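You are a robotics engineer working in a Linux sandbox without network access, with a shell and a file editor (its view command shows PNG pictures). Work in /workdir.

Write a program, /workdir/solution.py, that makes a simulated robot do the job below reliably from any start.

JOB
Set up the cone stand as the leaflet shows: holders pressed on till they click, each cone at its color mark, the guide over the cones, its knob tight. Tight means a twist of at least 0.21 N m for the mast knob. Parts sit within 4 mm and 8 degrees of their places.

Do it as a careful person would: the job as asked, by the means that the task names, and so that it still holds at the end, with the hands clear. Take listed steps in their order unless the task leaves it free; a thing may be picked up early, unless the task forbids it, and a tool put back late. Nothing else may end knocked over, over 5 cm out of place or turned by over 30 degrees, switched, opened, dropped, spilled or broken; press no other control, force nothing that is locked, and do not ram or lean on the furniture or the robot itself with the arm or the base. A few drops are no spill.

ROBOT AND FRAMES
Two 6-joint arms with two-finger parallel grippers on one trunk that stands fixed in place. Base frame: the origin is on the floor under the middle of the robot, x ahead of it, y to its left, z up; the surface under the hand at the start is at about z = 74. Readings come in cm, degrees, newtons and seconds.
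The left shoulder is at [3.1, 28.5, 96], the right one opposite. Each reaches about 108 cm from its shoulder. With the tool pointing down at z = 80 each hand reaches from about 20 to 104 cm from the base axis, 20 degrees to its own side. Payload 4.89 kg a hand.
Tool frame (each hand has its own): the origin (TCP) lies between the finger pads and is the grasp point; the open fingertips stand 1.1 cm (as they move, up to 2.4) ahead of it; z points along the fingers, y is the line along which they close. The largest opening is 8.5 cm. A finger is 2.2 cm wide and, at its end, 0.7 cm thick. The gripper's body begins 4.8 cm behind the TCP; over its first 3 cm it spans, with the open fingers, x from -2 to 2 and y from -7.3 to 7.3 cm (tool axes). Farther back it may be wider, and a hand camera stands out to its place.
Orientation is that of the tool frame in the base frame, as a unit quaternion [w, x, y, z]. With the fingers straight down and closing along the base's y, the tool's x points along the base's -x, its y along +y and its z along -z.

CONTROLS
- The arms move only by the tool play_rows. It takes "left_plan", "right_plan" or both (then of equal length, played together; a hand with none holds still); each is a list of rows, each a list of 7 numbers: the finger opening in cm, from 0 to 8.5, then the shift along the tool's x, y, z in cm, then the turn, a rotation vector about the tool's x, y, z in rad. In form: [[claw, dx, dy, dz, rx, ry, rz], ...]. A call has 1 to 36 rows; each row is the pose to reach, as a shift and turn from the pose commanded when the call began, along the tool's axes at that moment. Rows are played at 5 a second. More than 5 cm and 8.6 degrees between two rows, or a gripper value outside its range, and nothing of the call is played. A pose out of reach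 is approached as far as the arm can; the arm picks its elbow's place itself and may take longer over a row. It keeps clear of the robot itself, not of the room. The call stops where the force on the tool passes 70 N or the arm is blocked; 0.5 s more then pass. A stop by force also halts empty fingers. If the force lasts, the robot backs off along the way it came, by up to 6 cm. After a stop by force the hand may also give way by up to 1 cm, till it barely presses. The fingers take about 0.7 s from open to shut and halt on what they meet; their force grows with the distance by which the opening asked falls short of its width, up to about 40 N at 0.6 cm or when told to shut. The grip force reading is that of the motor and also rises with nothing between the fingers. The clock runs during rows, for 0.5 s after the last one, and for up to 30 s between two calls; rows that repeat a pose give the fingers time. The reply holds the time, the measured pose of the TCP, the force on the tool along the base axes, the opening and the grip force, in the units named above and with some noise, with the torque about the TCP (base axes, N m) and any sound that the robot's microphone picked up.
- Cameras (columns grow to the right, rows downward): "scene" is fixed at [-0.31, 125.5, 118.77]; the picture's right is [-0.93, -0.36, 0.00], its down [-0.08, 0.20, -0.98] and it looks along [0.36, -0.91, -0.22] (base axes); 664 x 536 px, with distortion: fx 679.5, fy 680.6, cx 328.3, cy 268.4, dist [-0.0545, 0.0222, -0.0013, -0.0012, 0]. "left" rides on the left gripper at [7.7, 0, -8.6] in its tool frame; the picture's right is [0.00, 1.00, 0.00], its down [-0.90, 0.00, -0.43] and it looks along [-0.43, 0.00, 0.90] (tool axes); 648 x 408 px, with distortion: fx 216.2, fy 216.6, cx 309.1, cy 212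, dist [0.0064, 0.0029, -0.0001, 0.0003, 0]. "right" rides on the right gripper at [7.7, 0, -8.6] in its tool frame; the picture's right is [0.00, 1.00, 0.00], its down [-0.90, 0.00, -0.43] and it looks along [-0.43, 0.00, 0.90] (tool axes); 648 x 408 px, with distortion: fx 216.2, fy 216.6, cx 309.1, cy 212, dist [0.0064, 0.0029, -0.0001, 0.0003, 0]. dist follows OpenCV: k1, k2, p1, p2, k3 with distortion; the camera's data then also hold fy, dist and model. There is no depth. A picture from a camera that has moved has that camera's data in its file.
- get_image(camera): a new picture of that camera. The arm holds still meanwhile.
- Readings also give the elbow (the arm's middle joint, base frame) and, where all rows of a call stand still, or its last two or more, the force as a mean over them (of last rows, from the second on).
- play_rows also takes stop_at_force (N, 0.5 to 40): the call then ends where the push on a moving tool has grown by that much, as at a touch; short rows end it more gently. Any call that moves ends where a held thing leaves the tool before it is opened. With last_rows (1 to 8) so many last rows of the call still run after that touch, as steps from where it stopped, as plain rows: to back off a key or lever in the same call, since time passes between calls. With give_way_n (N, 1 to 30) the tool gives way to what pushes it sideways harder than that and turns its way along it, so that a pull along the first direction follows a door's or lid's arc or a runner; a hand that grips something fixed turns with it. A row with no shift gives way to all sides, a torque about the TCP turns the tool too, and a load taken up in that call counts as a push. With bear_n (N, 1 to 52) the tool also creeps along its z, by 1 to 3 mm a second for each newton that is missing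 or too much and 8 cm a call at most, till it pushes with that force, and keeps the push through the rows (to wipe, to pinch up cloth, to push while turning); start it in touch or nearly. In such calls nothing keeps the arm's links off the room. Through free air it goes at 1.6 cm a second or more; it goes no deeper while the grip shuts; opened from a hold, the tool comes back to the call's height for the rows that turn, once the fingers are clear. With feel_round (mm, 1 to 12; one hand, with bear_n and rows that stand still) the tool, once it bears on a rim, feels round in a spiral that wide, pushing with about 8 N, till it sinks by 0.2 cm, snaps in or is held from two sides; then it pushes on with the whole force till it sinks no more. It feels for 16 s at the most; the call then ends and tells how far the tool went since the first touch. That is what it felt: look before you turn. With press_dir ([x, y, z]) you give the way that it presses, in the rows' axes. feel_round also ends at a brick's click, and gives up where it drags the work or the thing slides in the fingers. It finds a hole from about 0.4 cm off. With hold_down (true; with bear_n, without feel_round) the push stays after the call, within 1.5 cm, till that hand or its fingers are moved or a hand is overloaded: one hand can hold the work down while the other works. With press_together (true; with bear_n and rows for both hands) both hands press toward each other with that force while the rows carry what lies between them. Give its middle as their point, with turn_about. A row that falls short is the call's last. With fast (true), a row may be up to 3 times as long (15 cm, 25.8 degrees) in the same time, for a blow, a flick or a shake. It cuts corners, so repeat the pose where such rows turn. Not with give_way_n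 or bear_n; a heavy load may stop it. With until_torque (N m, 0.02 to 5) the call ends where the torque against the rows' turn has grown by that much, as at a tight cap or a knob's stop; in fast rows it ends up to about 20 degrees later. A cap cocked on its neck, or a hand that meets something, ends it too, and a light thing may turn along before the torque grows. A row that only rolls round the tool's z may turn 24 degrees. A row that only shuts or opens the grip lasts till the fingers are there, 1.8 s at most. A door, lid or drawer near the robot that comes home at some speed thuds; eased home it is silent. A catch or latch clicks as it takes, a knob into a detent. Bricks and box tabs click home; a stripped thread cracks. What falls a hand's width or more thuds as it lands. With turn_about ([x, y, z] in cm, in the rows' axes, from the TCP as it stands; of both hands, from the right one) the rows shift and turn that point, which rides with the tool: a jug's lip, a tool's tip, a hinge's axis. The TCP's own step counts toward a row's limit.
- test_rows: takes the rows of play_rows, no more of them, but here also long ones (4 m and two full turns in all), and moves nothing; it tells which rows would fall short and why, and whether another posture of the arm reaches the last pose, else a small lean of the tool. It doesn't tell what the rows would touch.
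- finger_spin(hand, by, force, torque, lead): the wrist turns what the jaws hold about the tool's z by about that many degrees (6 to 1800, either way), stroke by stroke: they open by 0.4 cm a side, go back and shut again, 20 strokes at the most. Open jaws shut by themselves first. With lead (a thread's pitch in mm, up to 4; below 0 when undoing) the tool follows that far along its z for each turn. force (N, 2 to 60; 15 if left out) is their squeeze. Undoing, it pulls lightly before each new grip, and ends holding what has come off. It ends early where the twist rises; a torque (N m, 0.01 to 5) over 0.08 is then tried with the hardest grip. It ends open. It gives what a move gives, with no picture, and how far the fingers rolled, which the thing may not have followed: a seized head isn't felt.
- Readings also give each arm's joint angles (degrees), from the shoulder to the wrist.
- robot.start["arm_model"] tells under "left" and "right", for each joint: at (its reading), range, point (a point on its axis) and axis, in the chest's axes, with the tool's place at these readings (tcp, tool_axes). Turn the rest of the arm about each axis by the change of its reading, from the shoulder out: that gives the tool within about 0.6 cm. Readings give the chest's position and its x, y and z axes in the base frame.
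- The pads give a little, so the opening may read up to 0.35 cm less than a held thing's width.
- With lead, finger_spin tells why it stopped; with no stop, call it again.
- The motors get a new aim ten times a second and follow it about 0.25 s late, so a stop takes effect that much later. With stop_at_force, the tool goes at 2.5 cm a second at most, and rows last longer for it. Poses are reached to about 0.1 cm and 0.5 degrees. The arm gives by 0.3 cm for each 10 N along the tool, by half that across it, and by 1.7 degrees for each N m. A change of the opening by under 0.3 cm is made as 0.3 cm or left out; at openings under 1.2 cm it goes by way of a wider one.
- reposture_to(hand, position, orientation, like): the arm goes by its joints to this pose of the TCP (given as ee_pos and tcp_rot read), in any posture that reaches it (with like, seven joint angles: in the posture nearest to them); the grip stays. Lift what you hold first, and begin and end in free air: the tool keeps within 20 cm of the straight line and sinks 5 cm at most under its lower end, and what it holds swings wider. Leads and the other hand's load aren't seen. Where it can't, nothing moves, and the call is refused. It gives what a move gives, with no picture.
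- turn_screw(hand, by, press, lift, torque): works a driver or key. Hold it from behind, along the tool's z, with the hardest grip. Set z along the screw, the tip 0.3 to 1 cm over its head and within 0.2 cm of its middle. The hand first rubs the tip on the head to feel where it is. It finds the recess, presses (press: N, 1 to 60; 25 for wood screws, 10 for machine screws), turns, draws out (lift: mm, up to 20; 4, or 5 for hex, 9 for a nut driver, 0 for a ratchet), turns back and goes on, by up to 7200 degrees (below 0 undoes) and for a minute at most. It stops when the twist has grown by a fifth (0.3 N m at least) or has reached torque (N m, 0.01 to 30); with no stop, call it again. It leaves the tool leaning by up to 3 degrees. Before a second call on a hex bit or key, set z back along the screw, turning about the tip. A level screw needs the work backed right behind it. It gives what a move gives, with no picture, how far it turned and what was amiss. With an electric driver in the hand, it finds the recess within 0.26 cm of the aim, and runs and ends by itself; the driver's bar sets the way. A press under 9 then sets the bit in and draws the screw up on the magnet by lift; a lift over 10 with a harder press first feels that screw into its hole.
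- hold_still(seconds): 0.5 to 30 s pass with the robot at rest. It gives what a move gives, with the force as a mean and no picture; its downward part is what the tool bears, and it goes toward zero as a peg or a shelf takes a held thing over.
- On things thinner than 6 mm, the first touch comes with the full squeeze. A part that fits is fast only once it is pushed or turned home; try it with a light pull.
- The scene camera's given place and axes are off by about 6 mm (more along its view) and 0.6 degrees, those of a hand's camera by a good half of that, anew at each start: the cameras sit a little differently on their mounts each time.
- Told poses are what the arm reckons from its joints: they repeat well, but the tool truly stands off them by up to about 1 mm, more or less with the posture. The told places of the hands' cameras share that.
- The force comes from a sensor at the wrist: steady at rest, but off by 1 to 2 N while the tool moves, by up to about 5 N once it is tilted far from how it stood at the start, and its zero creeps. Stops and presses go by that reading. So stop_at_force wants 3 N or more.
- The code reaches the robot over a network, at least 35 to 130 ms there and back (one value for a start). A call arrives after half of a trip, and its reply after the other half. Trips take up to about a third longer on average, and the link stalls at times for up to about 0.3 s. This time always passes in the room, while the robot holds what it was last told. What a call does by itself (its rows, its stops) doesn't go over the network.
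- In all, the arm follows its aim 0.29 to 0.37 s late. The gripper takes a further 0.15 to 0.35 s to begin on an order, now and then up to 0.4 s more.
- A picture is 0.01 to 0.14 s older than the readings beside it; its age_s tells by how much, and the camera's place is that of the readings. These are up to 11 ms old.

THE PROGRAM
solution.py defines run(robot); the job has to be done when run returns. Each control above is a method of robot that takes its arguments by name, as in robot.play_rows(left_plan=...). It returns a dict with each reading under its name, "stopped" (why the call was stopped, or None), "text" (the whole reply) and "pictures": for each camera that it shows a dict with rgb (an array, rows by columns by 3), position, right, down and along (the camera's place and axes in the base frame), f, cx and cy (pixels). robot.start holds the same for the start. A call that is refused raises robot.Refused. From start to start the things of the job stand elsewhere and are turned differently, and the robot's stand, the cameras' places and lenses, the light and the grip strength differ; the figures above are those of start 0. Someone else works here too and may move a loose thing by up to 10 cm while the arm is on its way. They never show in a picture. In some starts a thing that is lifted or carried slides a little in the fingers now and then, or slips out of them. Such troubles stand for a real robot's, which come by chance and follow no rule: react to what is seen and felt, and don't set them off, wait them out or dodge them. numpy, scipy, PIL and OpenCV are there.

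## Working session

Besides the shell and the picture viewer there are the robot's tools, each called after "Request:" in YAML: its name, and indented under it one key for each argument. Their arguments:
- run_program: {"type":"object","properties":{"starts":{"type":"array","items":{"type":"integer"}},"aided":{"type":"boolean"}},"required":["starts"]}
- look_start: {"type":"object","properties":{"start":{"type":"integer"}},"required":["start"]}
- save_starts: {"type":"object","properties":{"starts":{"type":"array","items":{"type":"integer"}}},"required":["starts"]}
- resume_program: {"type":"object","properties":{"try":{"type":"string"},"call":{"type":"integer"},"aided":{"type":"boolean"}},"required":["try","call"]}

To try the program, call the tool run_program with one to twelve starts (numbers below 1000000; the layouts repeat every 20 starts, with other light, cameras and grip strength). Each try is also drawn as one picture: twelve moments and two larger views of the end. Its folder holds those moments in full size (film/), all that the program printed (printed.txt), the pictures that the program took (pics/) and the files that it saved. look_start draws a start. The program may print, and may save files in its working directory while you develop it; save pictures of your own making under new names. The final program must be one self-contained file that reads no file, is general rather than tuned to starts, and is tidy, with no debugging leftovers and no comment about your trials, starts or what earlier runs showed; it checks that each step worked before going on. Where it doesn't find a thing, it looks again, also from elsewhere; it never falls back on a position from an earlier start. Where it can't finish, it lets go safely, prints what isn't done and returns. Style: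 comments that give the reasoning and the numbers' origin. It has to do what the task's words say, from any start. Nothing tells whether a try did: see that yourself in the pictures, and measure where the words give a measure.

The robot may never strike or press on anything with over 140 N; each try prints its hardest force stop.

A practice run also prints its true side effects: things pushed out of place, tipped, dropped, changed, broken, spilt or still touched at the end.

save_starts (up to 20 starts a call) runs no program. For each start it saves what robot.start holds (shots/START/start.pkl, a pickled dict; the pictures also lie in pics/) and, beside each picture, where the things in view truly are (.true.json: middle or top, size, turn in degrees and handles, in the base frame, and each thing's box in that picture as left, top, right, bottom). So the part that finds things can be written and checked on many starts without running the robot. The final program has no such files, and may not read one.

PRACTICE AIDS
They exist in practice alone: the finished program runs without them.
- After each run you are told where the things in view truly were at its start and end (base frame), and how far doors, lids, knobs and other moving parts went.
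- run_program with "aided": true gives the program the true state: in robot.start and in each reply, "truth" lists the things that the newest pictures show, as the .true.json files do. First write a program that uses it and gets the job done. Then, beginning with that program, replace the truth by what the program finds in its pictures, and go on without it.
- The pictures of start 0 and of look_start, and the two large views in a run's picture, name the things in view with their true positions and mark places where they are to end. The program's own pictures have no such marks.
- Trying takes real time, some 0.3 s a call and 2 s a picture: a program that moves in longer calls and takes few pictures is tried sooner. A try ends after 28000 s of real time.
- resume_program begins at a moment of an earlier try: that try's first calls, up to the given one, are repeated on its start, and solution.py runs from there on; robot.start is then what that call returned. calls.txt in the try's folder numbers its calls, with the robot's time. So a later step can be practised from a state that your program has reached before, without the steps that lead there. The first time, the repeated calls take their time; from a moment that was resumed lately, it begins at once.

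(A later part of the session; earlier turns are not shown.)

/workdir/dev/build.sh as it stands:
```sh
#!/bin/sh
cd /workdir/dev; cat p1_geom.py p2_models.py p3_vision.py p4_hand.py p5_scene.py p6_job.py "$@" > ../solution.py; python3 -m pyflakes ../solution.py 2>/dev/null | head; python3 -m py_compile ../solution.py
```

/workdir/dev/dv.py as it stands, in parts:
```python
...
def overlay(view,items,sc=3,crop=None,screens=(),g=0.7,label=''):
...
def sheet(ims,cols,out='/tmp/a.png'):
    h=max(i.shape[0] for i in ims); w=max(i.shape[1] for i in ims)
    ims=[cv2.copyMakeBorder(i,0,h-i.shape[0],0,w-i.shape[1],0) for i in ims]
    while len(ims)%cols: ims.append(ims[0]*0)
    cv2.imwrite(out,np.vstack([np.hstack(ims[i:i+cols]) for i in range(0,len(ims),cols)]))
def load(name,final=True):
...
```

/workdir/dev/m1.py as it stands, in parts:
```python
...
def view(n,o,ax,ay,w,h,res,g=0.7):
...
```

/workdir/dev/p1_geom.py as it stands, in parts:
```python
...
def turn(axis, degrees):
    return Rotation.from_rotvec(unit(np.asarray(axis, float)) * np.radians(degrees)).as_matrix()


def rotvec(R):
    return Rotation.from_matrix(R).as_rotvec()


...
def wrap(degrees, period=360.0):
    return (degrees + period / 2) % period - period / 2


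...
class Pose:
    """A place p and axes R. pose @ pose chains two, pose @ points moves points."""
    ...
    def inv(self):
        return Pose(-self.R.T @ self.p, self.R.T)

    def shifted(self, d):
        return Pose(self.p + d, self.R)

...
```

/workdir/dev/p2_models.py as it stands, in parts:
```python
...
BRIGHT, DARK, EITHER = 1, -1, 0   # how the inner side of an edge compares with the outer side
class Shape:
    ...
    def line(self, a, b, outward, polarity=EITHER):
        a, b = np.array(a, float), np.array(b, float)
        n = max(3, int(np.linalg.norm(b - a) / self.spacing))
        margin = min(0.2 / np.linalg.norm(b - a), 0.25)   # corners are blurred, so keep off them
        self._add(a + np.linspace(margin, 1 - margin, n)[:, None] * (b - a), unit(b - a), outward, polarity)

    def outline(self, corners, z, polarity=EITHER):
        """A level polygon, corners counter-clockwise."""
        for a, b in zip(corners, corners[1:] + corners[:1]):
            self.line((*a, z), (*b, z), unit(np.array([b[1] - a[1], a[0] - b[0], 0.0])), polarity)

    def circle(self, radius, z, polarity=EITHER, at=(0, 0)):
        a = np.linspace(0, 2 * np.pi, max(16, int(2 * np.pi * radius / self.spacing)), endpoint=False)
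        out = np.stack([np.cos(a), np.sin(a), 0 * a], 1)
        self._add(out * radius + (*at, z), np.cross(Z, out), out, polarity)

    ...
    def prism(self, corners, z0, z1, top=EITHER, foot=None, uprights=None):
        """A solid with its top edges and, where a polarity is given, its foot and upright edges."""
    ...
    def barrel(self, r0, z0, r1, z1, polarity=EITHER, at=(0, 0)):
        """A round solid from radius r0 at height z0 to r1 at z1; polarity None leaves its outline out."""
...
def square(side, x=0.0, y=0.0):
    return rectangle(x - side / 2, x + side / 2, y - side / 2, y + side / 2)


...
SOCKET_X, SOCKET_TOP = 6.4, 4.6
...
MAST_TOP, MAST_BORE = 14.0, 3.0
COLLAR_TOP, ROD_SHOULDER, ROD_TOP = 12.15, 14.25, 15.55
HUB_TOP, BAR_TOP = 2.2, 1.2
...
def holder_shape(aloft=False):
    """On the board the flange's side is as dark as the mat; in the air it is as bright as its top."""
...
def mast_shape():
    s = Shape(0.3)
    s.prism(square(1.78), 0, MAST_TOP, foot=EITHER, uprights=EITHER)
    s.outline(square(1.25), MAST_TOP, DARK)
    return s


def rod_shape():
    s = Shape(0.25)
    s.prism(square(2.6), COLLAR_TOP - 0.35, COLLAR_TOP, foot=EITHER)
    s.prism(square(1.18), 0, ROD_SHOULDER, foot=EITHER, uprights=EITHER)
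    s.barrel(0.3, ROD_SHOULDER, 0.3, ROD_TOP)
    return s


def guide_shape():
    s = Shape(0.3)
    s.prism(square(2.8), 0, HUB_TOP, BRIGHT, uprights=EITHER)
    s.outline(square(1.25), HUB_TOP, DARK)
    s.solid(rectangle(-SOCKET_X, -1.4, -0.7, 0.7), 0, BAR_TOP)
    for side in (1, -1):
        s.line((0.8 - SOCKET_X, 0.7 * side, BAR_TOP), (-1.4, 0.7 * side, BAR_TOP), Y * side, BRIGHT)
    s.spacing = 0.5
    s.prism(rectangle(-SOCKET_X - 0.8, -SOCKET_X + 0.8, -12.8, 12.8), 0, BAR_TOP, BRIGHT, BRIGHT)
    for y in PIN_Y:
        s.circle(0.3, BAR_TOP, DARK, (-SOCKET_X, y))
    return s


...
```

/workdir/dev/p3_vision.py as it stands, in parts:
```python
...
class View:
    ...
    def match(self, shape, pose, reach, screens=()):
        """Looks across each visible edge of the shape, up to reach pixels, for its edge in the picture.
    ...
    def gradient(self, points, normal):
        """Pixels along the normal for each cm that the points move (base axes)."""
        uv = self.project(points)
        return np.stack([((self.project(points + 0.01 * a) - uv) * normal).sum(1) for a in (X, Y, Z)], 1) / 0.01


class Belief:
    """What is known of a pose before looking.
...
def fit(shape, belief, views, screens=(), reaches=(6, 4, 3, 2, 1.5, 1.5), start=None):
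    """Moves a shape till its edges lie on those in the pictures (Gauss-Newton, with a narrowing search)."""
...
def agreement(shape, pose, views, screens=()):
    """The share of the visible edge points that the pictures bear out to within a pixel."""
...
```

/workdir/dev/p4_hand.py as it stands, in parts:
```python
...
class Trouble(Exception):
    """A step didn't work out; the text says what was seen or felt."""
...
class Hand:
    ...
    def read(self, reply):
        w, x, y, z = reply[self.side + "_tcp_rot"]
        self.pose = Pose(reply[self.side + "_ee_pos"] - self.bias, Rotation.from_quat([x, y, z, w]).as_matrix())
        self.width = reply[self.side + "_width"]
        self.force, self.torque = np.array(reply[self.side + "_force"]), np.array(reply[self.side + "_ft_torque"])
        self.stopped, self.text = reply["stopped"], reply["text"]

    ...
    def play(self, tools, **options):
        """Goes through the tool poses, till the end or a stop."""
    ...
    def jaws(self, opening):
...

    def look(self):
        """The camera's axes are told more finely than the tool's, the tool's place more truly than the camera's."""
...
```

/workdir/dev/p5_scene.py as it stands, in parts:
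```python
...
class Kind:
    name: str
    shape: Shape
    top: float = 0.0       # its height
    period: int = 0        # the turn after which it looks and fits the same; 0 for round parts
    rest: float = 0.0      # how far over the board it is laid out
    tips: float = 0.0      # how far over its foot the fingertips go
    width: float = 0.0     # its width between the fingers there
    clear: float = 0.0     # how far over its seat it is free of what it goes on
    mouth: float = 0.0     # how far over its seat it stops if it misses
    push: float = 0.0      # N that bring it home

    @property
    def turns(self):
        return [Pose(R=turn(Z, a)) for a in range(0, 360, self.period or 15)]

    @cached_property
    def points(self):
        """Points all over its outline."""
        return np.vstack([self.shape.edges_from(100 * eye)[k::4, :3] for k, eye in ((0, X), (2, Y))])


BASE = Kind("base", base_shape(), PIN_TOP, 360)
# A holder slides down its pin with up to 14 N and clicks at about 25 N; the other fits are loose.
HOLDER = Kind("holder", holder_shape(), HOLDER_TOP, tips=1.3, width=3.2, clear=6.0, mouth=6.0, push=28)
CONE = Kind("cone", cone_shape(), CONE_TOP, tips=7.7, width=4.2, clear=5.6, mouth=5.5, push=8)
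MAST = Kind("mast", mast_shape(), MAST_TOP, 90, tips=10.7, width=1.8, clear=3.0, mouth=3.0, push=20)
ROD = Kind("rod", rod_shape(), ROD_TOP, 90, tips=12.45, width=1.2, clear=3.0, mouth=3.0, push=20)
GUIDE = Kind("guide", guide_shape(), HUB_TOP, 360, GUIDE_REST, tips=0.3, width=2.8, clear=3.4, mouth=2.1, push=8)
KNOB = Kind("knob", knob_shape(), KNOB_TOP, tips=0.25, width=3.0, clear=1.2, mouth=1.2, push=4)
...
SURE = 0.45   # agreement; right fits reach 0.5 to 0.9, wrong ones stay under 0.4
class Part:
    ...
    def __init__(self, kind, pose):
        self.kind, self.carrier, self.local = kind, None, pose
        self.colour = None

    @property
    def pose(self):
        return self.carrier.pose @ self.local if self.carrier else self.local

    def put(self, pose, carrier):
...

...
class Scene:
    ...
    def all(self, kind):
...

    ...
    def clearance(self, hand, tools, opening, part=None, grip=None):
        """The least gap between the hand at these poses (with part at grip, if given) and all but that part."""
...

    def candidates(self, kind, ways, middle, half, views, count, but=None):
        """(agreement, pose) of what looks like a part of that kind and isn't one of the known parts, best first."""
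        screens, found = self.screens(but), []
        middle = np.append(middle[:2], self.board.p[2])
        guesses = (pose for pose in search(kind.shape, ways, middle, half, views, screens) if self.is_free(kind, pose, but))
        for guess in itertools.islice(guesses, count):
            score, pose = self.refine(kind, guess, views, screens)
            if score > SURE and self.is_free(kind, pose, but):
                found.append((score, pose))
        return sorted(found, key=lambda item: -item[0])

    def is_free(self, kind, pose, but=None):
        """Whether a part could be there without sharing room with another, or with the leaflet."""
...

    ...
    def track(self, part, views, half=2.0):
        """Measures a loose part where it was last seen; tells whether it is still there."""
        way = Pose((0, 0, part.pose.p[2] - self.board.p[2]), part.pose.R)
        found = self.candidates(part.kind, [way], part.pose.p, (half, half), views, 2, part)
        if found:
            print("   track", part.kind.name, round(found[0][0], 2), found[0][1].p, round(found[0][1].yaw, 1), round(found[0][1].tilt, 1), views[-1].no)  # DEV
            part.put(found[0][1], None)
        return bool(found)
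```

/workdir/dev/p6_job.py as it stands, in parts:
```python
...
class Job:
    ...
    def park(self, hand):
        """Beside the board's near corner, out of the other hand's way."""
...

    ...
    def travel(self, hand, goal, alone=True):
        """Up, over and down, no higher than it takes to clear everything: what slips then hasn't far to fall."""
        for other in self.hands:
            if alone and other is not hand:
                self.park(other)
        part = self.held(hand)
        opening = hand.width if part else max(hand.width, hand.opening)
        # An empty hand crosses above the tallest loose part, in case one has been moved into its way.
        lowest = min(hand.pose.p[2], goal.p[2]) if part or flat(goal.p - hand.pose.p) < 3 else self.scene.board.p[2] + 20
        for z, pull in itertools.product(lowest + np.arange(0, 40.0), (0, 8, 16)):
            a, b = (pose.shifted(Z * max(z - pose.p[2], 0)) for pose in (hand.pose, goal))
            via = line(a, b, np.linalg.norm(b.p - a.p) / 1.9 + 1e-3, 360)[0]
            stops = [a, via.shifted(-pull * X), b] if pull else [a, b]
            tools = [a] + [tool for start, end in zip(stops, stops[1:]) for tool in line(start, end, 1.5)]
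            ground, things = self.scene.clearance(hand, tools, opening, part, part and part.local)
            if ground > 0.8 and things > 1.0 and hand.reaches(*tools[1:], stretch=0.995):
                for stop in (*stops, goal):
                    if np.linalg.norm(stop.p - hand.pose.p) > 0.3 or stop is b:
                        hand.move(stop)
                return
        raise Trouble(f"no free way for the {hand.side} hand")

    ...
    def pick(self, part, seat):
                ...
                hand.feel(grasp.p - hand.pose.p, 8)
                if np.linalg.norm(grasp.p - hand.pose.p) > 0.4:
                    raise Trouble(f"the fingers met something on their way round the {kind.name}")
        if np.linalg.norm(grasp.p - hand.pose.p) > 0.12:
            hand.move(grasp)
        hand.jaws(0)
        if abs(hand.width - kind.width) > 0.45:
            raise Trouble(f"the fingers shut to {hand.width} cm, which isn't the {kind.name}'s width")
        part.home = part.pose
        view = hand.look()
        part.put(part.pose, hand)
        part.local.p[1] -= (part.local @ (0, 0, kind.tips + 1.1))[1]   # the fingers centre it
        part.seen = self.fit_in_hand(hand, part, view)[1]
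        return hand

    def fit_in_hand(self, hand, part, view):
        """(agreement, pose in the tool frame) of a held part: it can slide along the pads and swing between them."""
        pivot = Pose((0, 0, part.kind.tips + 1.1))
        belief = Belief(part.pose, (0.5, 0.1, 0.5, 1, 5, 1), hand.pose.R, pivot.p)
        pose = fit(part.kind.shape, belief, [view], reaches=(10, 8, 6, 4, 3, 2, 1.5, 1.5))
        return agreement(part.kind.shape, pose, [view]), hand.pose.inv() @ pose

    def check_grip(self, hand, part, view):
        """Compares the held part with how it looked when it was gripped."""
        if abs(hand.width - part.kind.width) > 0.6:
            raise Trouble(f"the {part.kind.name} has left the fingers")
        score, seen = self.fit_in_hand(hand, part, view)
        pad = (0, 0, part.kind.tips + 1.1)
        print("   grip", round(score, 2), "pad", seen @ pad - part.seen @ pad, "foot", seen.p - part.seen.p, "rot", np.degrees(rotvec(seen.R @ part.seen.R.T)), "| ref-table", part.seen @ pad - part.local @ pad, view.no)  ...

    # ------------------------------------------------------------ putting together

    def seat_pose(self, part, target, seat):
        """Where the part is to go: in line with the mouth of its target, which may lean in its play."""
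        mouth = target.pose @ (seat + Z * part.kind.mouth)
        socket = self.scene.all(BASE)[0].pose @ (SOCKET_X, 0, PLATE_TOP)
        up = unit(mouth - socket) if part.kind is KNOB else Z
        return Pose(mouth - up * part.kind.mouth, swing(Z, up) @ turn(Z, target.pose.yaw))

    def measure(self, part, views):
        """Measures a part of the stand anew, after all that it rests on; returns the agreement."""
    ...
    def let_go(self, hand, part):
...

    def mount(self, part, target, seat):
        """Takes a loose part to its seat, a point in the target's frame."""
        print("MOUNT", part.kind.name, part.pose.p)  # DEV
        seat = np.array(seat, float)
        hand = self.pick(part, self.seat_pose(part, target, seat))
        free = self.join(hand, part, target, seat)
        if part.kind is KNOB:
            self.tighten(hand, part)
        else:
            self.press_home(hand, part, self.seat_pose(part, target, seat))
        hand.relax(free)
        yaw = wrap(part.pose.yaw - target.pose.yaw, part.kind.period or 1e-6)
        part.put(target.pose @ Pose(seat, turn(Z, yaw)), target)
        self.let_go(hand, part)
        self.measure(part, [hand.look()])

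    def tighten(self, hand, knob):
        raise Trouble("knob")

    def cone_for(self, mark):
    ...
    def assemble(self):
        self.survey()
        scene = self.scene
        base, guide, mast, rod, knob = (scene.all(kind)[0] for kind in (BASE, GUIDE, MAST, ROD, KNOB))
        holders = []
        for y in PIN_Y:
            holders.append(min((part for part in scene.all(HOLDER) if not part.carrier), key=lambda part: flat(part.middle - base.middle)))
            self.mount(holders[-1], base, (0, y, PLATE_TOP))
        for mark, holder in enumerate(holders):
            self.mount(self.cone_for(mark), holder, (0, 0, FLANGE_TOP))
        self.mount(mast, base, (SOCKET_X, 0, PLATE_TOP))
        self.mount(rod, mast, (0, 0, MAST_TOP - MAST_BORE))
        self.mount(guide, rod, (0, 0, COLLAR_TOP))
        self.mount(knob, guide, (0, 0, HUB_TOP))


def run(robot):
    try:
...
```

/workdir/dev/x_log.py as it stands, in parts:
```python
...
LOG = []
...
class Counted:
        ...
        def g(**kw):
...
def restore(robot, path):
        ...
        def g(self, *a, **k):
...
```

```bash
cd /workdir/dev && cat > k3.py <<'EOF'

def run(robot):
    job = restore(Counted(robot, 416), '/workdir/runs/017_start0/snap_416.pkl')
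    sc = job.scene; knob, guide = sc.all(KNOB)[0], sc.all(GUIDE)[0]; hand = knob.carrier
    seat = job.seat_pose(knob, guide, np.array([0, 0, HUB_TOP]))
    axis = Pose(knob.pose.p, seat.R); grip = axis.inv() @ hand.pose
    def at(a, h=0): return axis @ Pose(Z * h, turn(Z, a)) @ grip
    def twist(): return (hand.torque + np.cross(hand.pose.p - axis.p, hand.force) / 100) @ axis.up
    for a in np.arange(-2, -71, -2):
        hand.play([at(a)] * 3)
        now = wrap((axis.inv() @ hand.pose @ grip.inv()).yaw)
        print(a, round(now, 1), 'twist', round(twist(), 3), hand.force, hand.width, hand.stopped, hand.text.split('chest axes')[1].split('\n')[1:])
        if twist() > 0.7: break
EOF
./build.sh x_log.py k3.py
```

```text
(no output)
```

Request:
resume_program:
  try: "017_start0"
  call: 416
  aided: true

```text
start 0: the program ran to its end; ended at 779 s after 35 calls; force stops 0; side effects: stand knob is still touched; picture: runs/018_start0/film.png
truly, at the start (base frame, cm): cone stand base middle [62.6, 6.7, 78.7], turned -90.0 degrees; thread cone middle [59.7, 44.8, 80.6], turned 145.0 degrees; thread cone middle [50.7, 28.5, 80.6], turned 177.0 degrees; thread cone middle [60.8, 30.3, 80.6], turned 144.0 degrees; thread cone middle [47.8, 43.5, 80.6], turned 114.0 degrees; lower mast middle [66.7, -15.3, 81.9], turned -90.0 degrees; mast rod middle [66.8, -23.3, 82.7], turned -90.0 degrees; thread guide middle [47.0, 6.6, 77.0], turned -90.0 degrees; cone holder middle [46.5, -26.8, 77.1], turned 90.0 degrees; cone holder middle [42.8, -34.9, 77.1], turned 17.0 degrees; cone holder middle [56.5, -16.0, 77.1], turned 45.0 degrees; cone holder middle [59.7, -30.9, 77.1], turned 136.0 degrees; mast knob middle [48.7, -11.9, 75.8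], turned 90.0 degrees; cone stand board middle [56.0, 6.6, 75.6], turned -90.0 degrees; cone stand leaflet middle [86.6, 5.5, 87.3], turned -85.0 degrees
truly, at the end (base frame, cm): cone stand base middle [62.6, 6.7, 78.7], turned -90.0 degrees; thread cone middle [60.6, 17.9, 82.7], turned 145.0 degrees; thread cone middle [60.7, 10.4, 82.7], turned 147.0 degrees; thread cone middle [60.7, 3.0, 82.7], turned 114.0 degrees; thread cone middle [60.8, -4.5, 82.7], turned 99.0 degrees; lower mast middle [67.0, 6.8, 83.5], turned -91.0 degrees; mast rod middle [66.7, 6.8, 95.4], turned -95.0 degrees; thread guide middle [63.7, 7.2, 100.8], turned -98.0 degrees; cone holder middle [60.7, 10.4, 78.7], turned 90.0 degrees; cone holder middle [60.8, -4.5, 78.7], turned 17.0 degrees; cone holder middle [60.6, 17.9, 78.7], turned 45.0 degrees; cone holder middle [60.7, 3.0, 78.7], turned 136.0 degrees; mast knob middle [66.6, 6.8, 102.9], turned 42.0 degrees; cone stand leaflet middle [86.6, 5.5, 87.3], turned -85.0 degrees; cone stand board middle [56.0, 6.7, 75.6], turned -90.0 degrees
-2 -1.4 twist 0.031 [ 0.4  0.2 -0.5] 2.95 None []
-4 -4.0 twist 0.059 [ 0.4  0.4 -0.2] 2.95 None []
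-6 -5.9 twist 0.07 [ 0.4  0.3 -0.4] 2.95 None []
-8 -8.2 twist 0.062 [ 0.9  0.8 -0.8] 2.95 None []
-10 -10.1 twist 0.082 [ 0.6  0.6 -0.4] 2.95 None []
-12 -12.0 twist 0.09 [ 1.   0.3 -0.5] 2.95 None []
-14 -13.8 twist 0.109 [ 0.7  0.9 -0.5] 2.95 None []
-16 -15.9 twist 0.15 [ 1.7  1.  -0.3] 2.95 None []
-18 -18.1 twist 0.145 [ 0.5  1.  -0.2] 2.95 None []
-20 -19.7 twist 0.164 [ 0.6  1.2 -0.4] 2.95 None []
-22 -22.2 twist 0.16 [ 1.3  0.6 -0.2] 2.95 None []
-24 -23.9 twist 0.191 [ 1.2  0.3 -0.4] 2.95 None []
-26 -26.3 twist 0.227 [ 2.1  0.7 -0.6] 2.95 None []
-28 -27.9 twist 0.25 [ 1.8  0.7 -0.3] 2.95 None []
-30 -29.7 twist 0.28 [ 1.4  0.4 -0.3] 2.95 None []
-32 -31.8 twist 0.273 [ 1.7  1.5 -0.3] 2.95 None []
-34 -34.2 twist 0.31 [ 2.4  0.6 -0.7] 2.95 None []
-36 -35.8 twist 0.332 [ 1.8  1.4 -0.7] 2.95 None []
-38 -38.2 twist 0.366 [ 2.9  1.6 -0.7] 2.95 None []
-40 -39.8 twist 0.401 [ 3.3  0.8 -0.4] 2.95 None []
-42 -42.1 twist 0.424 [ 2.8  0.2 -0.2] 2.95 None []
-44 -43.9 twist 0.466 [ 2.9 -0.6 -0.1] 2.95 None []
-46 -46.1 twist 0.472 [ 2.9  0.  -0.5] 2.95 None []
-48 -47.9 twist 0.49 [ 3.1  0.1 -0.5] 2.95 None []
-50 -50.1 twist 0.506 [ 3.2 -0.2  0.6] 2.95 None []
-52 -51.9 twist 0.471 [ 2.9 -0.1 -0.1] 2.95 None []
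-54 -54.1 twist 0.46 [2.8 0.2 0.5] 3.0 None []
-56 -55.8 twist 0.418 [2.5 0.4 0.3] 3.0 None []
-58 -58.1 twist 0.404 [ 2.1 -0.7  2.9] 3.0 None []
-60 -60.2 twist 0.351 [ 2.4  0.5 -0.5] 3.0 None []
-62 -61.8 twist 0.341 [ 1.6 -0.5 -0.2] 3.0 None []
-64 -64.1 twist 0.292 [ 1.7  0.3 -0.3] 3.0 None []
-66 -66.3 twist 0.259 [ 1.1  0.  -0.5] 2.95 None []
-68 -67.8 twist 0.202 [ 1.1  0.4 -1.1] 2.95 None []
-70 -70.1 twist 0.193 [ 0.7 -0.2 -1.5] 2.93 None []
```

```bash
cd /workdir/dev && cat > m6.py <<'EOF'
exec(open('dv.py').read())
V=load('015_start0')
ims=[]
for kind,idx in ((MAST,(70,71,72)),(ROD,(76,77,78,79,80)),(GUIDE,(84,85,86,87,88))):
    held=[v for v in V if any(n==kind.name and h for n,p,h in v.parts)]
    v=held[0]; p=[p for n,p,h in v.parts if h][0]
    q=fit(kind.shape,Belief(p,(.02,.05,.02,.5,.2,1),v.tool.R,(0,0,kind.tips+1.1)),[v],reaches=(3,2,2))
    e,nm,o,w=v.match(kind.shape,q,4); g=v.gradient(e[:,:3],nm); l=q.inv()@e[:,:3]
    print(kind.name,v.no,'agree',agreement(kind.shape,q,[v]))
    for k in np.unique(e[:,10]):
        m=e[:,10]==k; out=(g[m]*e[m,6:9]).sum(1).mean()
        print('  ',int(k),m.sum(),'mid',l[m].mean(0).round(2),'off px %.2f w %.2f  px/cm out %.1f z %.1f'%(np.median(o[m]),w[m].mean(),out,g[m,2].mean()))
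    ims.append(overlay(v,[(kind.shape,q)],4,(700,1000),g=0.8,label=str(v.no)))
sheet(ims,3)
EOF
python3 m6.py
```

```text
mast 72 agree 0.7826357336200884
   0 5 mid [-0.   -0.89 14.  ] off px 2.80 w 0.97  px/cm out 21.4 z 2.1
   1 5 mid [ 0.89 -0.   14.  ] off px -0.43 w 1.00  px/cm out 14.9 z 17.2
   2 5 mid [-0.    0.89 14.  ] off px 1.48 w 0.93  px/cm out 21.4 z 3.0
   3 5 mid [-0.89  0.   14.  ] off px -0.38 w 1.00  px/cm out 17.2 z -15.8
   7 5 mid [-0.89  0.   -0.  ] off px 0.01 w 0.93  px/cm out 9.3 z -3.0
   8 46 mid [-0.89 -0.89  7.  ] off px 0.01 w 0.88  px/cm out 11.1 z -0.0
   11 46 mid [-0.89  0.89  7.  ] off px -0.04 w 0.94  px/cm out 11.5 z -0.0
   12 4 mid [-0.   -0.63 14.  ] off px -1.78 w 1.00  px/cm out 21.4 z 1.3
   13 4 mid [ 0.62 -0.   14.  ] off px -1.00 w 1.00  px/cm out 15.2 z 17.0
   14 4 mid [-0.    0.63 14.  ] off px -1.75 w 0.63  px/cm out 21.4 z 2.2
   15 4 mid [-0.63 -0.   14.  ] off px 0.14 w 1.00  px/cm out 16.8 z -16.0
rod 78 agree 0.8494528923961474
   -1 10 mid [-0.01 -0.   14.9 ] off px -0.57 w 0.90  px/cm out 19.8 z 0.0
   0 1 mid [-1.1  -1.3  12.15] off px -0.52 w 1.00  px/cm out 16.7 z 1.7
   2 1 mid [-1.1   1.3  12.15] off px 0.21 w 1.00  px/cm out 16.6 z 2.2
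   3 10 mid [-1.3  -0.   12.15] off px 0.07 w 1.00  px/cm out 14.6 z -8.4
   7 10 mid [-1.3 -0.  11.8] off px -1.49 w 1.00  px/cm out 14.4 z -8.0
   8 4 mid [ 0.   -0.59 14.25] off px 1.32 w 1.00  px/cm out 18.8 z 0.8
   9 2 mid [ 0.59 -0.   14.25] off px -1.26 w 1.00  px/cm out 14.2 z 13.1
   10 4 mid [-0.    0.59 14.25] off px -0.46 w 0.91  px/cm out 18.7 z 1.6
   11 4 mid [-0.59 -0.   14.25] off px -1.19 w 1.00  px/cm out 15.5 z -12.2
   12 1 mid [-0.39 -0.59 -0.  ] off px 0.40 w 1.00  px/cm out 8.9 z 0.2
   15 4 mid [-0.59 -0.   -0.  ] off px -0.56 w 1.00  px/cm out 8.7 z -2.7
   16 50 mid [-0.59 -0.59  6.54] off px 0.05 w 0.98  px/cm out 9.1 z 0.1
   17 2 mid [ 0.59 -0.59 13.93] off px -1.19 w 1.00  px/cm out 12.2 z 0.1
   19 50 mid [-0.59  0.59  6.54] off px 0.04 w 1.00  px/cm out 9.7 z -0.1
guide 86 agree 0.6477279941634672
   0 9 mid [ 0.  -1.4  2.2] off px -0.76 w 1.00  px/cm out 17.6 z 2.7
   1 9 mid [ 1.4 -0.   2.2] off px -5.00 w 0.22  px/cm out 12.7 z 12.5
   2 9 mid [0.  1.4 2.2] off px -0.22 w 0.87  px/cm out 17.6 z 2.3
   3 9 mid [-1.4 -0.   2.2] off px -2.71 w 0.45  px/cm out 15.4 z -10.7
   4 7 mid [-1.4 -1.4  1.1] off px -0.26 w 1.00  px/cm out 14.6 z -0.1
   7 7 mid [-1.4  1.4  1.1] off px -0.11 w 1.00  px/cm out 14.1 z 0.1
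   8 4 mid [ 0.   -0.62  2.2 ] off px -0.20 w 1.00  px/cm out 17.6 z 1.3
   9 4 mid [ 0.63 -0.    2.2 ] off px -0.70 w 1.00  px/cm out 13.4 z 12.1
   10 4 mid [0.   0.62 2.2 ] off px -0.20 w 0.78  px/cm out 17.6 z 0.9
   11 4 mid [-0.62 -0.    2.2 ] off px 0.01 w 1.00  px/cm out 14.6 z -11.3
   12 14 mid [-3.5  0.7  1.2] off px -1.10 w 0.71  px/cm out 18.6 z 1.0
   13 14 mid [-3.5 -0.7  1.2] off px -0.63 w 1.00  px/cm out 18.6 z 1.4
   14 3 mid [ -6.4 -12.8   1.2] off px -0.22 w 1.00  px/cm out 19.6 z 23.6
   15 51 mid [-5.6 -0.   1.2] off px 0.08 w 0.91  px/cm out 20.2 z 4.8
   16 3 mid [-6.4 12.8  1.2] off px -5.73 w 0.00  px/cm out 19.0 z 22.6
   17 51 mid [-7.2 -0.   1.2] off px 1.02 w 0.91  px/cm out 23.2 z -2.1
   21 51 mid [-7.2 -0.   0. ] off px 0.01 w 0.98  px/cm out 21.0 z -1.7
   22 16 mid [-6.4  11.25  1.2 ] off px 0.76 w 1.00  px/cm out 21.2 z 0.6
   23 16 mid [-6.4   3.75  1.2 ] off px 0.79 w 1.00  px/cm out 21.1 z 0.5
   24 16 mid [-6.4  -3.75  1.2 ] off px 0.80 w 1.00  px/cm out 21.2 z 0.6
   25 16 mid [ -6.4  -11.25   1.2 ] off px 0.83 w 1.00  px/cm out 21.7 z 0.6
```

View /tmp/a.png

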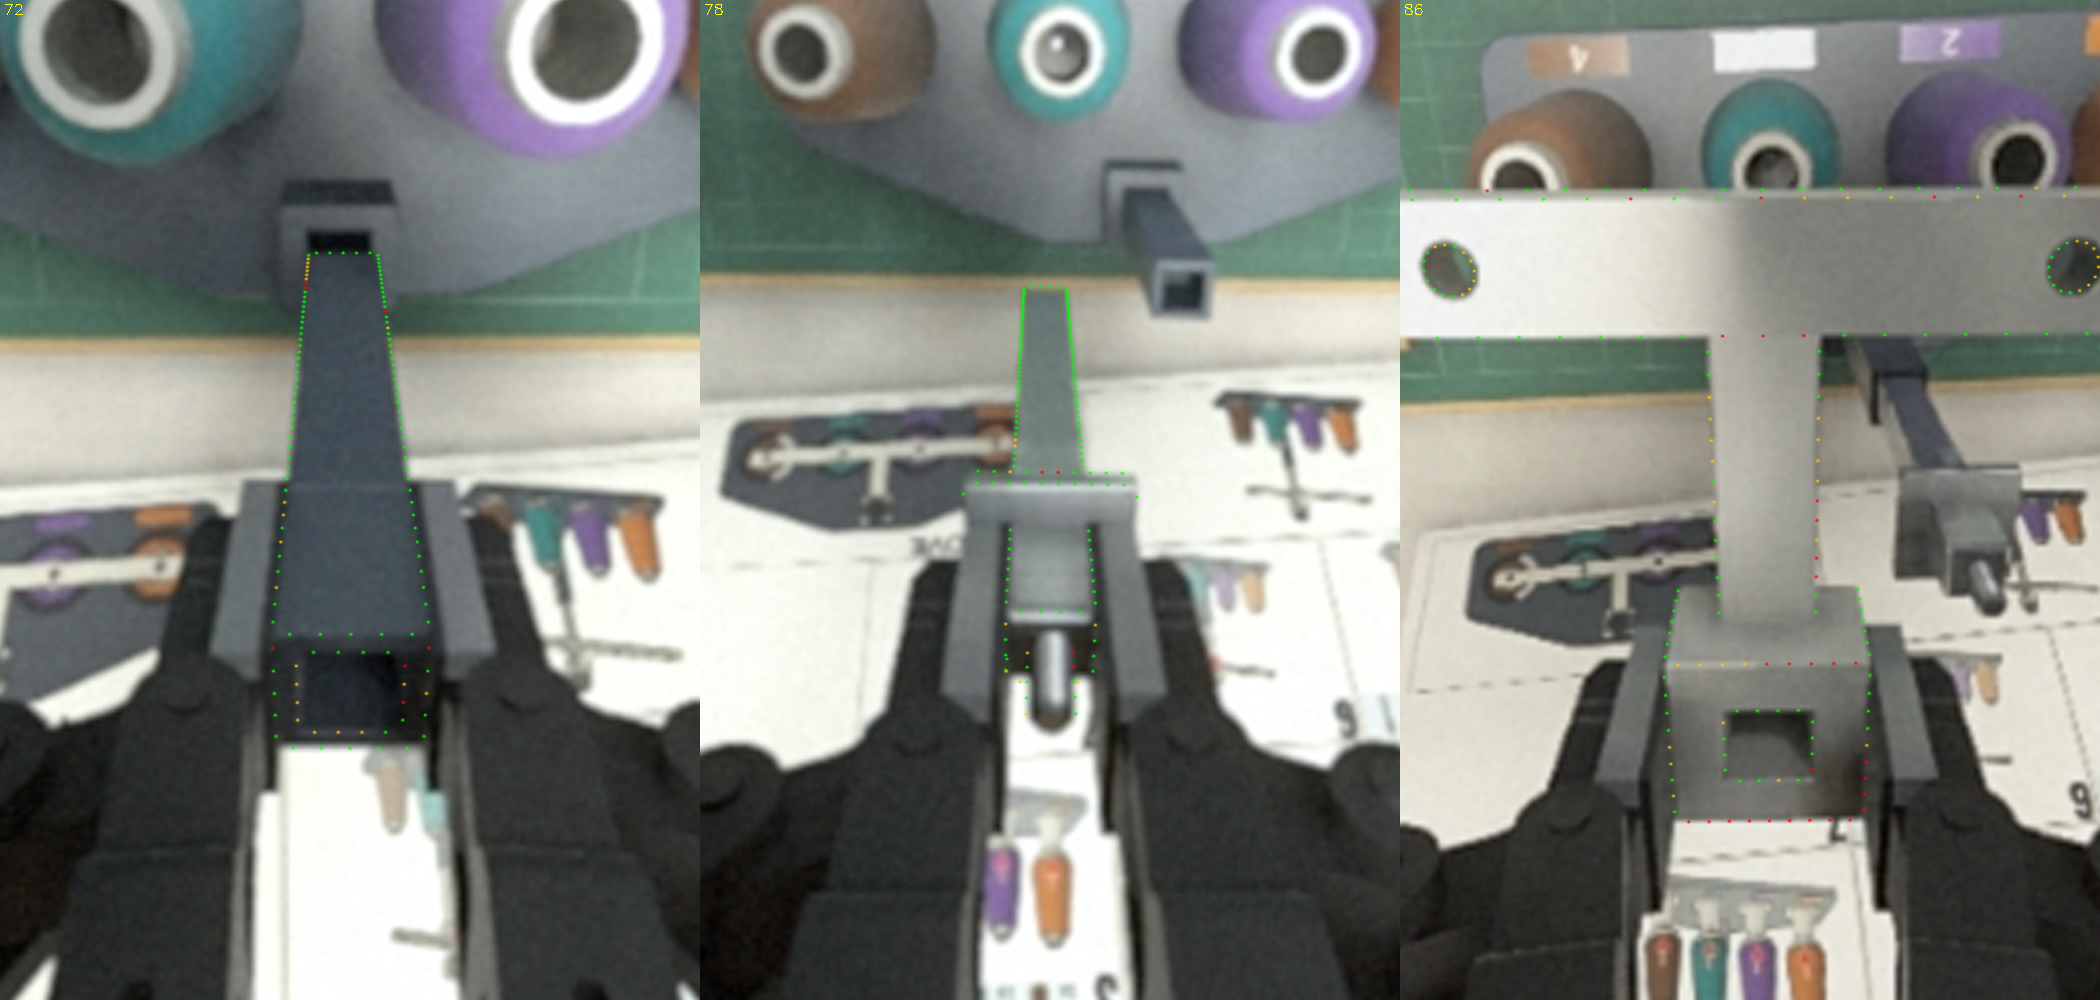

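```bash
cd /workdir/dev && python3 - <<'EOF'
s=open('p2_models.py').read()
s=s.replace("COLLAR_TOP - 0.35, COLLAR_TOP","COLLAR_TOP - 0.2, COLLAR_TOP")
s=s.replace("s.prism(square(2.8), 0, HUB_TOP, BRIGHT, uprights=EITHER)","s.prism(square(2.78), 0, HUB_TOP, uprights=EITHER)")
s=s.replace("s.circle(0.3, BAR_TOP, DARK, (-SOCKET_X, y))","s.circle(0.33, BAR_TOP, DARK, (-SOCKET_X, y))")
s=s.replace("s.line((0.8 - SOCKET_X, 0.7 * side, BAR_TOP), (-1.4, 0.7 * side, BAR_TOP), Y * side, BRIGHT)","s.line((0.8 - SOCKET_X, 0.66 * side, BAR_TOP), (-1.4, 0.66 * side, BAR_TOP), Y * side)")
s=s.replace("s.outline(square(1.25), MAST_TOP, DARK)","s.outline(square(1.22), MAST_TOP, DARK)")
s=s.replace("s.barrel(0.3, ROD_SHOULDER, 0.3, ROD_TOP)","s.barrel(0.28, ROD_SHOULDER, 0.28, ROD_TOP)")
open('p2_models.py','w').write(s)

s=open('p5_scene.py').read()
s=s.replace('''    push: float = 0.0      # N that bring it home
''','''    push: float = 0.0      # N that bring it home
    aloft: Shape = None    # its shape in the air, where that differs
''')
s=s.replace("clear=6.0, mouth=6.0, push=28)","clear=6.0, mouth=6.0, push=28,\n              aloft=holder_shape(aloft=True))")
s=s.replace('''        self.colour = None

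''','''        self.colour = None
        self.home = pose   # where it was last picked up

''')
s=s.replace('''views, count, but=None):''','''views, count, but=None, least=SURE):''').replace("if score > SURE and self.is_free(kind, pose, but):","if score > least and self.is_free(kind, pose, but):")
s=s.replace("(half, half), views, 2, part)","(half, half), views, 2, part, SURE - 0.1)")
open('p5_scene.py','w').write(s)

s=open('p6_job.py').read()
a=s.index("        part.home = part.pose\n"); b=s.index("    # ------------------------------------------------------------ putting together")
s=s[:a]+'''        part.home = part.pose
        hand.look()  # DEV
        part.put(part.pose, hand)
        part.local.p[1] -= (part.local @ (0, 0, kind.tips + 1.1))[1]   # the fingers centre it
        return hand

    def check_grip(self, hand, part, view):
        """Measures the held part anew. It can slide along the pads and swing between them.

        One picture tells distance poorly, so a slide is believed only where it agrees clearly better.
        """
        if abs(hand.width - part.kind.width) > 0.6:
            raise Trouble(f"the {part.kind.name} has left the fingers")
        shape, pad, fits = part.kind.aloft or part.kind.shape, (0, 0, part.kind.tips + 1.1), []
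        for handicap, sigma, reaches in ((0, (0.02, 0.02, 0.02, 0.4, 0.1, 1), (3, 2, 1.5)),
                                         (0.1, (0.2, 0.02, 0.5, 0.4, 4, 1), (16, 12, 10, 8, 6, 4, 3, 2, 1.5, 1.5))):
            pose = fit(shape, Belief(part.pose, sigma, hand.pose.R, pad), [view], reaches=reaches)
            fits.append((agreement(shape, pose, [view]) - handicap, pose))
            seen = hand.pose.inv() @ pose  # DEV
            print("   grip", round(fits[-1][0] + handicap, 2), "pad", seen @ pad - part.local @ pad, "foot", seen.p - part.local.p, "rot", np.degrees(rotvec(seen.R @ part.local.R.T)), "w", hand.width, view.no)  # DEV
        score, pose = max(fits, key=lambda item: item[0])
        part.put(pose, hand)

'''+s[b:]
s=s.replace('''    def tighten(self, hand, knob):
        raise Trouble("knob")
''','''    def tighten(self, hand, knob, guide):
        """Screws the knob down in strokes about its own axis, in small steps once the twist rises."""
        seat = self.seat_pose(knob, guide, HUB_TOP * Z)
        axis = Pose(knob.pose.p, seat.R)
        grip, sinks = axis.inv() @ hand.pose, knob.pose.p[2] - seat.p[2]

        def tool(a):
            return axis @ Pose(R=turn(Z, a)) @ grip

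        def swing_to(goal, step=8.0, **options):
            arc = np.linspace(angle_now(), goal, int(np.ceil(abs(goal - angle_now()) / step)) + 1)[1:]
            hand.play([tool(a) for a in (*arc, goal)], **options)

        def angle_now():
            return (axis.inv() @ hand.pose @ grip.inv()).yaw

        def twist():
            return (hand.torque + np.cross(hand.pose.p - axis.p, hand.force) / 100) @ axis.up

        def free(half):
            tools = [tool(a) for a in np.linspace(-half, half, 9)]
            return hand.reaches(*tools) and self.scene.clearance(hand, tools, KNOB.width + 1, knob)[0] > 1

        half = next((half for half in (80, 60, 45, 30) if free(half)), 20)
        zero, turned, wary, firm = twist(), 0, 0, 0
        # The thread runs with 0.03 N m for six turns; then the twist grows by 0.012 N m a degree.
        while twist() - zero < 0.33 and firm < 5:   # or it stays over 0.26, as the fingers slip on the flutes
            if turned > 10 * 360:
                raise Trouble("the knob turns and turns, but doesn't get tight")
            if angle_now() < 4 - half:
                hand.jaws(KNOB.width + 1)
                axis, sinks = axis.shifted(-axis.up * sinks), 0   # from now on the fingers stay just over the hub
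                swing_to(half, 20, fast=True)
                zero = twist()
                hand.jaws(0)
            before = angle_now()
            if wary:
                swing_to(before - 4)
            else:
                swing_to(-half, until_torque=0.1)
            turned += before - angle_now()
            wary = 8 if hand.stopped or twist() - zero > 0.1 else max(wary - 1, 0)
            firm += twist() - zero > 0.26
            print("   turn", round(turned), round(twist() - zero, 3), hand.width, hand.force, wary, bool(hand.stopped))  # DEV
        # The twist has dragged the guide to the end of its play; the knob, being tight, takes it back.
        for _ in range(4):
            self.measure(guide, [hand.look()])
            askew = wrap(guide.pose.yaw - self.scene.all(BASE)[0].pose.yaw)
            print("   askew", askew, twist() - zero)  # DEV
            if abs(askew) < 1.5:
                break
            swing_to(angle_now() - np.clip(askew, -6, 6), 2, until_torque=0.5)
''')
s=s.replace("self.tighten(hand, part)\n","self.tighten(hand, part, target)\n")
s=s.replace('''        self.let_go(hand, part)
        self.measure(part, [hand.look()])
''','''        self.let_go(hand, part)
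        self.measure(part, [hand.look()])
''')
s=s.replace('''        self.mount(knob, guide, (0, 0, HUB_TOP))
''','''        self.mount(knob, guide, (0, 0, HUB_TOP))
        for hand in self.hands:
            self.park(hand)
''')
s=s.replace('''        for z, pull in itertools.product(lowest + np.arange(0, 40.0), (0, 8, 16)):''','''        for z, pull in itertools.product(lowest + np.arange(0, 40.0), (0, 8, 16)):''')
open('p6_job.py','w').write(s)
EOF
cat > k4.py <<'EOF'

def run(robot):
    job = restore(Counted(robot, 325), '/workdir/runs/015_start0/snap_325.pkl')
    sc = job.scene
    try:
        job.mount(sc.all(KNOB)[0], sc.all(GUIDE)[0], (0, 0, HUB_TOP))
        for hand in job.hands: job.park(hand)
    except Trouble as t: print('TROUBLE', t)
    pickle.dump(LOG, open('log.pkl', 'wb'))
EOF
./build.sh x_log.py k4.py
```

```text
(no output)
```

Request:
resume_program:
  try: "015_start0"
  call: 325
  aided: true

```text
start 0: the program ran to its end; ended at 739 s after 109 calls; force stops 0; side effects: none; picture: runs/019_start0/film.png
truly, at the start (base frame, cm): cone stand base middle [62.6, 6.7, 78.7], turned -90.0 degrees; thread cone middle [59.7, 44.8, 80.6], turned 145.0 degrees; thread cone middle [50.7, 28.5, 80.6], turned 177.0 degrees; thread cone middle [60.8, 30.3, 80.6], turned 144.0 degrees; thread cone middle [47.8, 43.5, 80.6], turned 114.0 degrees; lower mast middle [66.7, -15.3, 81.9], turned -90.0 degrees; mast rod middle [66.8, -23.3, 82.7], turned -90.0 degrees; thread guide middle [47.0, 6.6, 77.0], turned -90.0 degrees; cone holder middle [46.5, -26.8, 77.1], turned 90.0 degrees; cone holder middle [42.8, -34.9, 77.1], turned 17.0 degrees; cone holder middle [56.5, -16.0, 77.1], turned 45.0 degrees; cone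 holder middle [59.7, -30.9, 77.1], turned 136.0 degrees; mast knob middle [48.7, -11.9, 75.8], turned 90.0 degrees; cone stand board middle [56.0, 6.6, 75.6], turned -90.0 degrees; cone stand leaflet middle [86.6, 5.5, 87.3], turned -85.0 degrees
truly, at the end (base frame, cm): cone stand base middle [62.6, 6.7, 78.7], turned -90.0 degrees; thread cone middle [60.6, 17.9, 82.7], turned 145.0 degrees; thread cone middle [60.7, 10.4, 82.7], turned 147.0 degrees; thread cone middle [60.8, 3.0, 82.7], turned 114.0 degrees; thread cone middle [60.9, -4.5, 82.7], turned 99.0 degrees; lower mast middle [67.0, 6.7, 83.5], turned -90.0 degrees; mast rod middle [66.6, 6.7, 95.3], turned -90.0 degrees; thread guide middle [63.5, 6.8, 100.7], turned -91.0 degrees; cone holder middle [60.7, 10.4, 78.7], turned 90.0 degrees; cone holder middle [60.8, -4.5, 78.7], turned 17.0 degrees; cone holder middle [60.6, 17.9, 78.7], turned 45.0 degrees; cone holder middle [60.8, 3.0, 78.7], turned 136.0 degrees; mast knob middle [66.3, 6.7, 102.8], turned 75.0 degrees
.2] 8 False
   turn 2201 0.156 2.93 [ 1.6  0.4 -0.4] 8 False
   turn 2205 0.217 2.93 [ 1.1  0.4 -0.1] 8 False
   turn 2209 0.248 2.93 [1.1 0.7 2.1] 8 False
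   turn 2213 0.3 2.93 [ 1.2  1.5 -0.1] 8 False
   turn 2216 0.378 2.93 [2.2 1.3 2.3] 8 False
   measure base 0.55 moved [-0.031  0.024 -0.002] top [60.805  6.708 82.434] yaw 0.5 tilt 0.1 7
   measure mast 0.77 moved [-0.025 -0.03   0.   ] top [66.802  6.826 90.434] yaw 1.3 tilt 1.4 7
   measure rod 0.74 moved [ 0.016 -0.051 -0.001] top [ 66.049   6.792 102.964] yaw -2.5 tilt 3.1 7
   measure guide 0.1 moved [-0.     0.028  0.001] top [ 66.112   6.888 101.804] yaw -2.1 tilt 3.2 7
   askew -2.6533043056853387 0.377917790958399
   measure base 0.61 moved [ 0.026  0.024 -0.004] top [60.831  6.732 82.43 ] yaw 0.7 tilt 0.1 8
   measure mast 0.82 moved [-0.01  -0.084  0.002] top [66.751  6.751 90.432] yaw 3.2 tilt 1.6 8
   measure rod 0.77 moved [ 0.057  0.001 -0.001] top [ 66.123   6.777 102.963] yaw -2.5 tilt 2.9 8
   measure guide 0.15 moved [0.015 0.068 0.003] top [ 66.218   6.945 101.807] yaw -2.2 tilt 2.6 8
   askew -2.8937082184237113 0.22103149965157515
   measure base 0.66 moved [-0.036 -0.026 -0.003] top [60.794  6.705 82.427] yaw 0.6 tilt 0.1 9
   measure mast 0.81 moved [-0.022 -0.012  0.001] top [66.69   6.727 90.429] yaw 4.6 tilt 1.6 9
   measure rod 0.82 moved [ 0.049  0.031 -0.002] top [ 66.246   6.777 102.966] yaw -1.4 tilt 2.4 9
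   measure guide 0.87 moved [ 0.021 -0.113  0.005] top [ 66.382   6.793 101.814] yaw -4.3 tilt 1.1 9
   askew -4.931140640446159 0.03166250226159718
   measure base 0.66 moved [ 0.038  0.001 -0.005] top [60.832  6.706 82.423] yaw 0.7 tilt 0.1 10
   measure mast 0.7 moved [-0.008 -0.049  0.001] top [66.741  6.728 90.426] yaw 5.6 tilt 1.6 10
   measure rod 0.81 moved [ 0.031  0.064 -0.002] top [ 66.306   6.845 102.959] yaw 1.9 tilt 2.5 10
   measure guide 0.89 moved [-0.102 -0.036  0.001] top [ 66.34    6.832 101.809] yaw 0.2 tilt 1.1 10
   askew -0.5650539341390868 -0.04722909722185674
   measure base 0.68 moved [ 0.015 -0.016 -0.003] top [60.846  6.69  82.42 ] yaw 0.7 tilt 0.1 11
   measure mast 0.7 moved [ 0.007  0.032 -0.001] top [66.836  6.76  90.423] yaw 4.7 tilt 1.4 11
   measure rod 0.82 moved [0.005 0.008 0.   ] top [ 66.493   6.971 102.958] yaw 1.1 tilt 2.2 11
   measure guide 0.82 moved [-0.147 -0.145  0.006] top [ 66.361   6.785 101.814] yaw -1.5 tilt 1.1 11
   measure knob 0.71 moved [ 0.016  0.009 -0.001] top [ 66.332   6.805 103.612] yaw -1.5 tilt 1.5 11
```

```bash
cd /workdir/dev && grep -n get_image ../runs/019_start0/calls.txt | tail -6; cat > ../solution.py <<'EOF'
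def run(robot):
    print(robot.start['right_ft_torque'], robot.start['right_tcp_rot'])
EOF
```

```text
344:344 538.8 s get_image
424:424 726.2 s get_image
426:426 727.8 s get_image
428:428 729.4 s get_image
430:430 731.3 s get_image
433:433 734.5 s get_image
```

Request:
resume_program:
  try: "019_start0"
  call: 424
  aided: true

```text
start 0: the program ran to its end; ended at 726 s after 0 calls; force stops 0; side effects: stand knob is still touched; picture: runs/020_start0/film.png
truly, at the start (base frame, cm): cone stand base middle [62.6, 6.7, 78.7], turned -90.0 degrees; thread cone middle [59.7, 44.8, 80.6], turned 145.0 degrees; thread cone middle [50.7, 28.5, 80.6], turned 177.0 degrees; thread cone middle [60.8, 30.3, 80.6], turned 144.0 degrees; thread cone middle [47.8, 43.5, 80.6], turned 114.0 degrees; lower mast middle [66.7, -15.3, 81.9], turned -90.0 degrees; mast rod middle [66.8, -23.3, 82.7], turned -90.0 degrees; thread guide middle [47.0, 6.6, 77.0], turned -90.0 degrees; cone holder middle [46.5, -26.8, 77.1], turned 90.0 degrees; cone holder middle [42.8, -34.9, 77.1], turned 17.0 degrees; cone holder middle [56.5, -16.0, 77.1], turned 45.0 degrees; cone holder middle [59.7, -30.9, 77.1], turned 136.0 degrees; mast knob middle [48.7, -11.9, 75.8], turned 90.0 degrees; cone stand board middle [56.0, 6.6, 75.6], turned -90.0 degrees; cone stand leaflet middle [86.6, 5.5, 87.3], turned -85.0 degrees
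truly, at the end (base frame, cm): cone stand base middle [62.6, 6.7, 78.7], turned -90.0 degrees; thread cone middle [60.6, 17.9, 82.7], turned 145.0 degrees; thread cone middle [60.7, 10.4, 82.7], turned 147.0 degrees; thread cone middle [60.8, 3.0, 82.7], turned 114.0 degrees; thread cone middle [60.9, -4.5, 82.7], turned 99.0 degrees; lower mast middle [67.0, 6.8, 83.5], turned -91.0 degrees; mast rod middle [66.6, 6.8, 95.3], turned -98.0 degrees; thread guide middle [63.5, 7.3, 100.7], turned -99.0 degrees; cone holder middle [60.7, 10.4, 78.7], turned 90.0 degrees; cone holder middle [60.8, -4.5, 78.7], turned 17.0 degrees; cone holder middle [60.6, 17.9, 78.7], turned 45.0 degrees; cone holder middle [60.8, 3.0, 78.7], turned 136.0 degrees; mast knob middle [66.3, 6.8, 102.8], turned 67.0 degrees; cone stand leaflet middle [86.6, 5.5, 87.3], turned -85.0 degrees; cone stand board middle [56.0, 6.7, 75.6], turned -90.0 degrees
[0.31, -0.02, 0.4] [0.021, -0.213, 0.977, -0.004]
```

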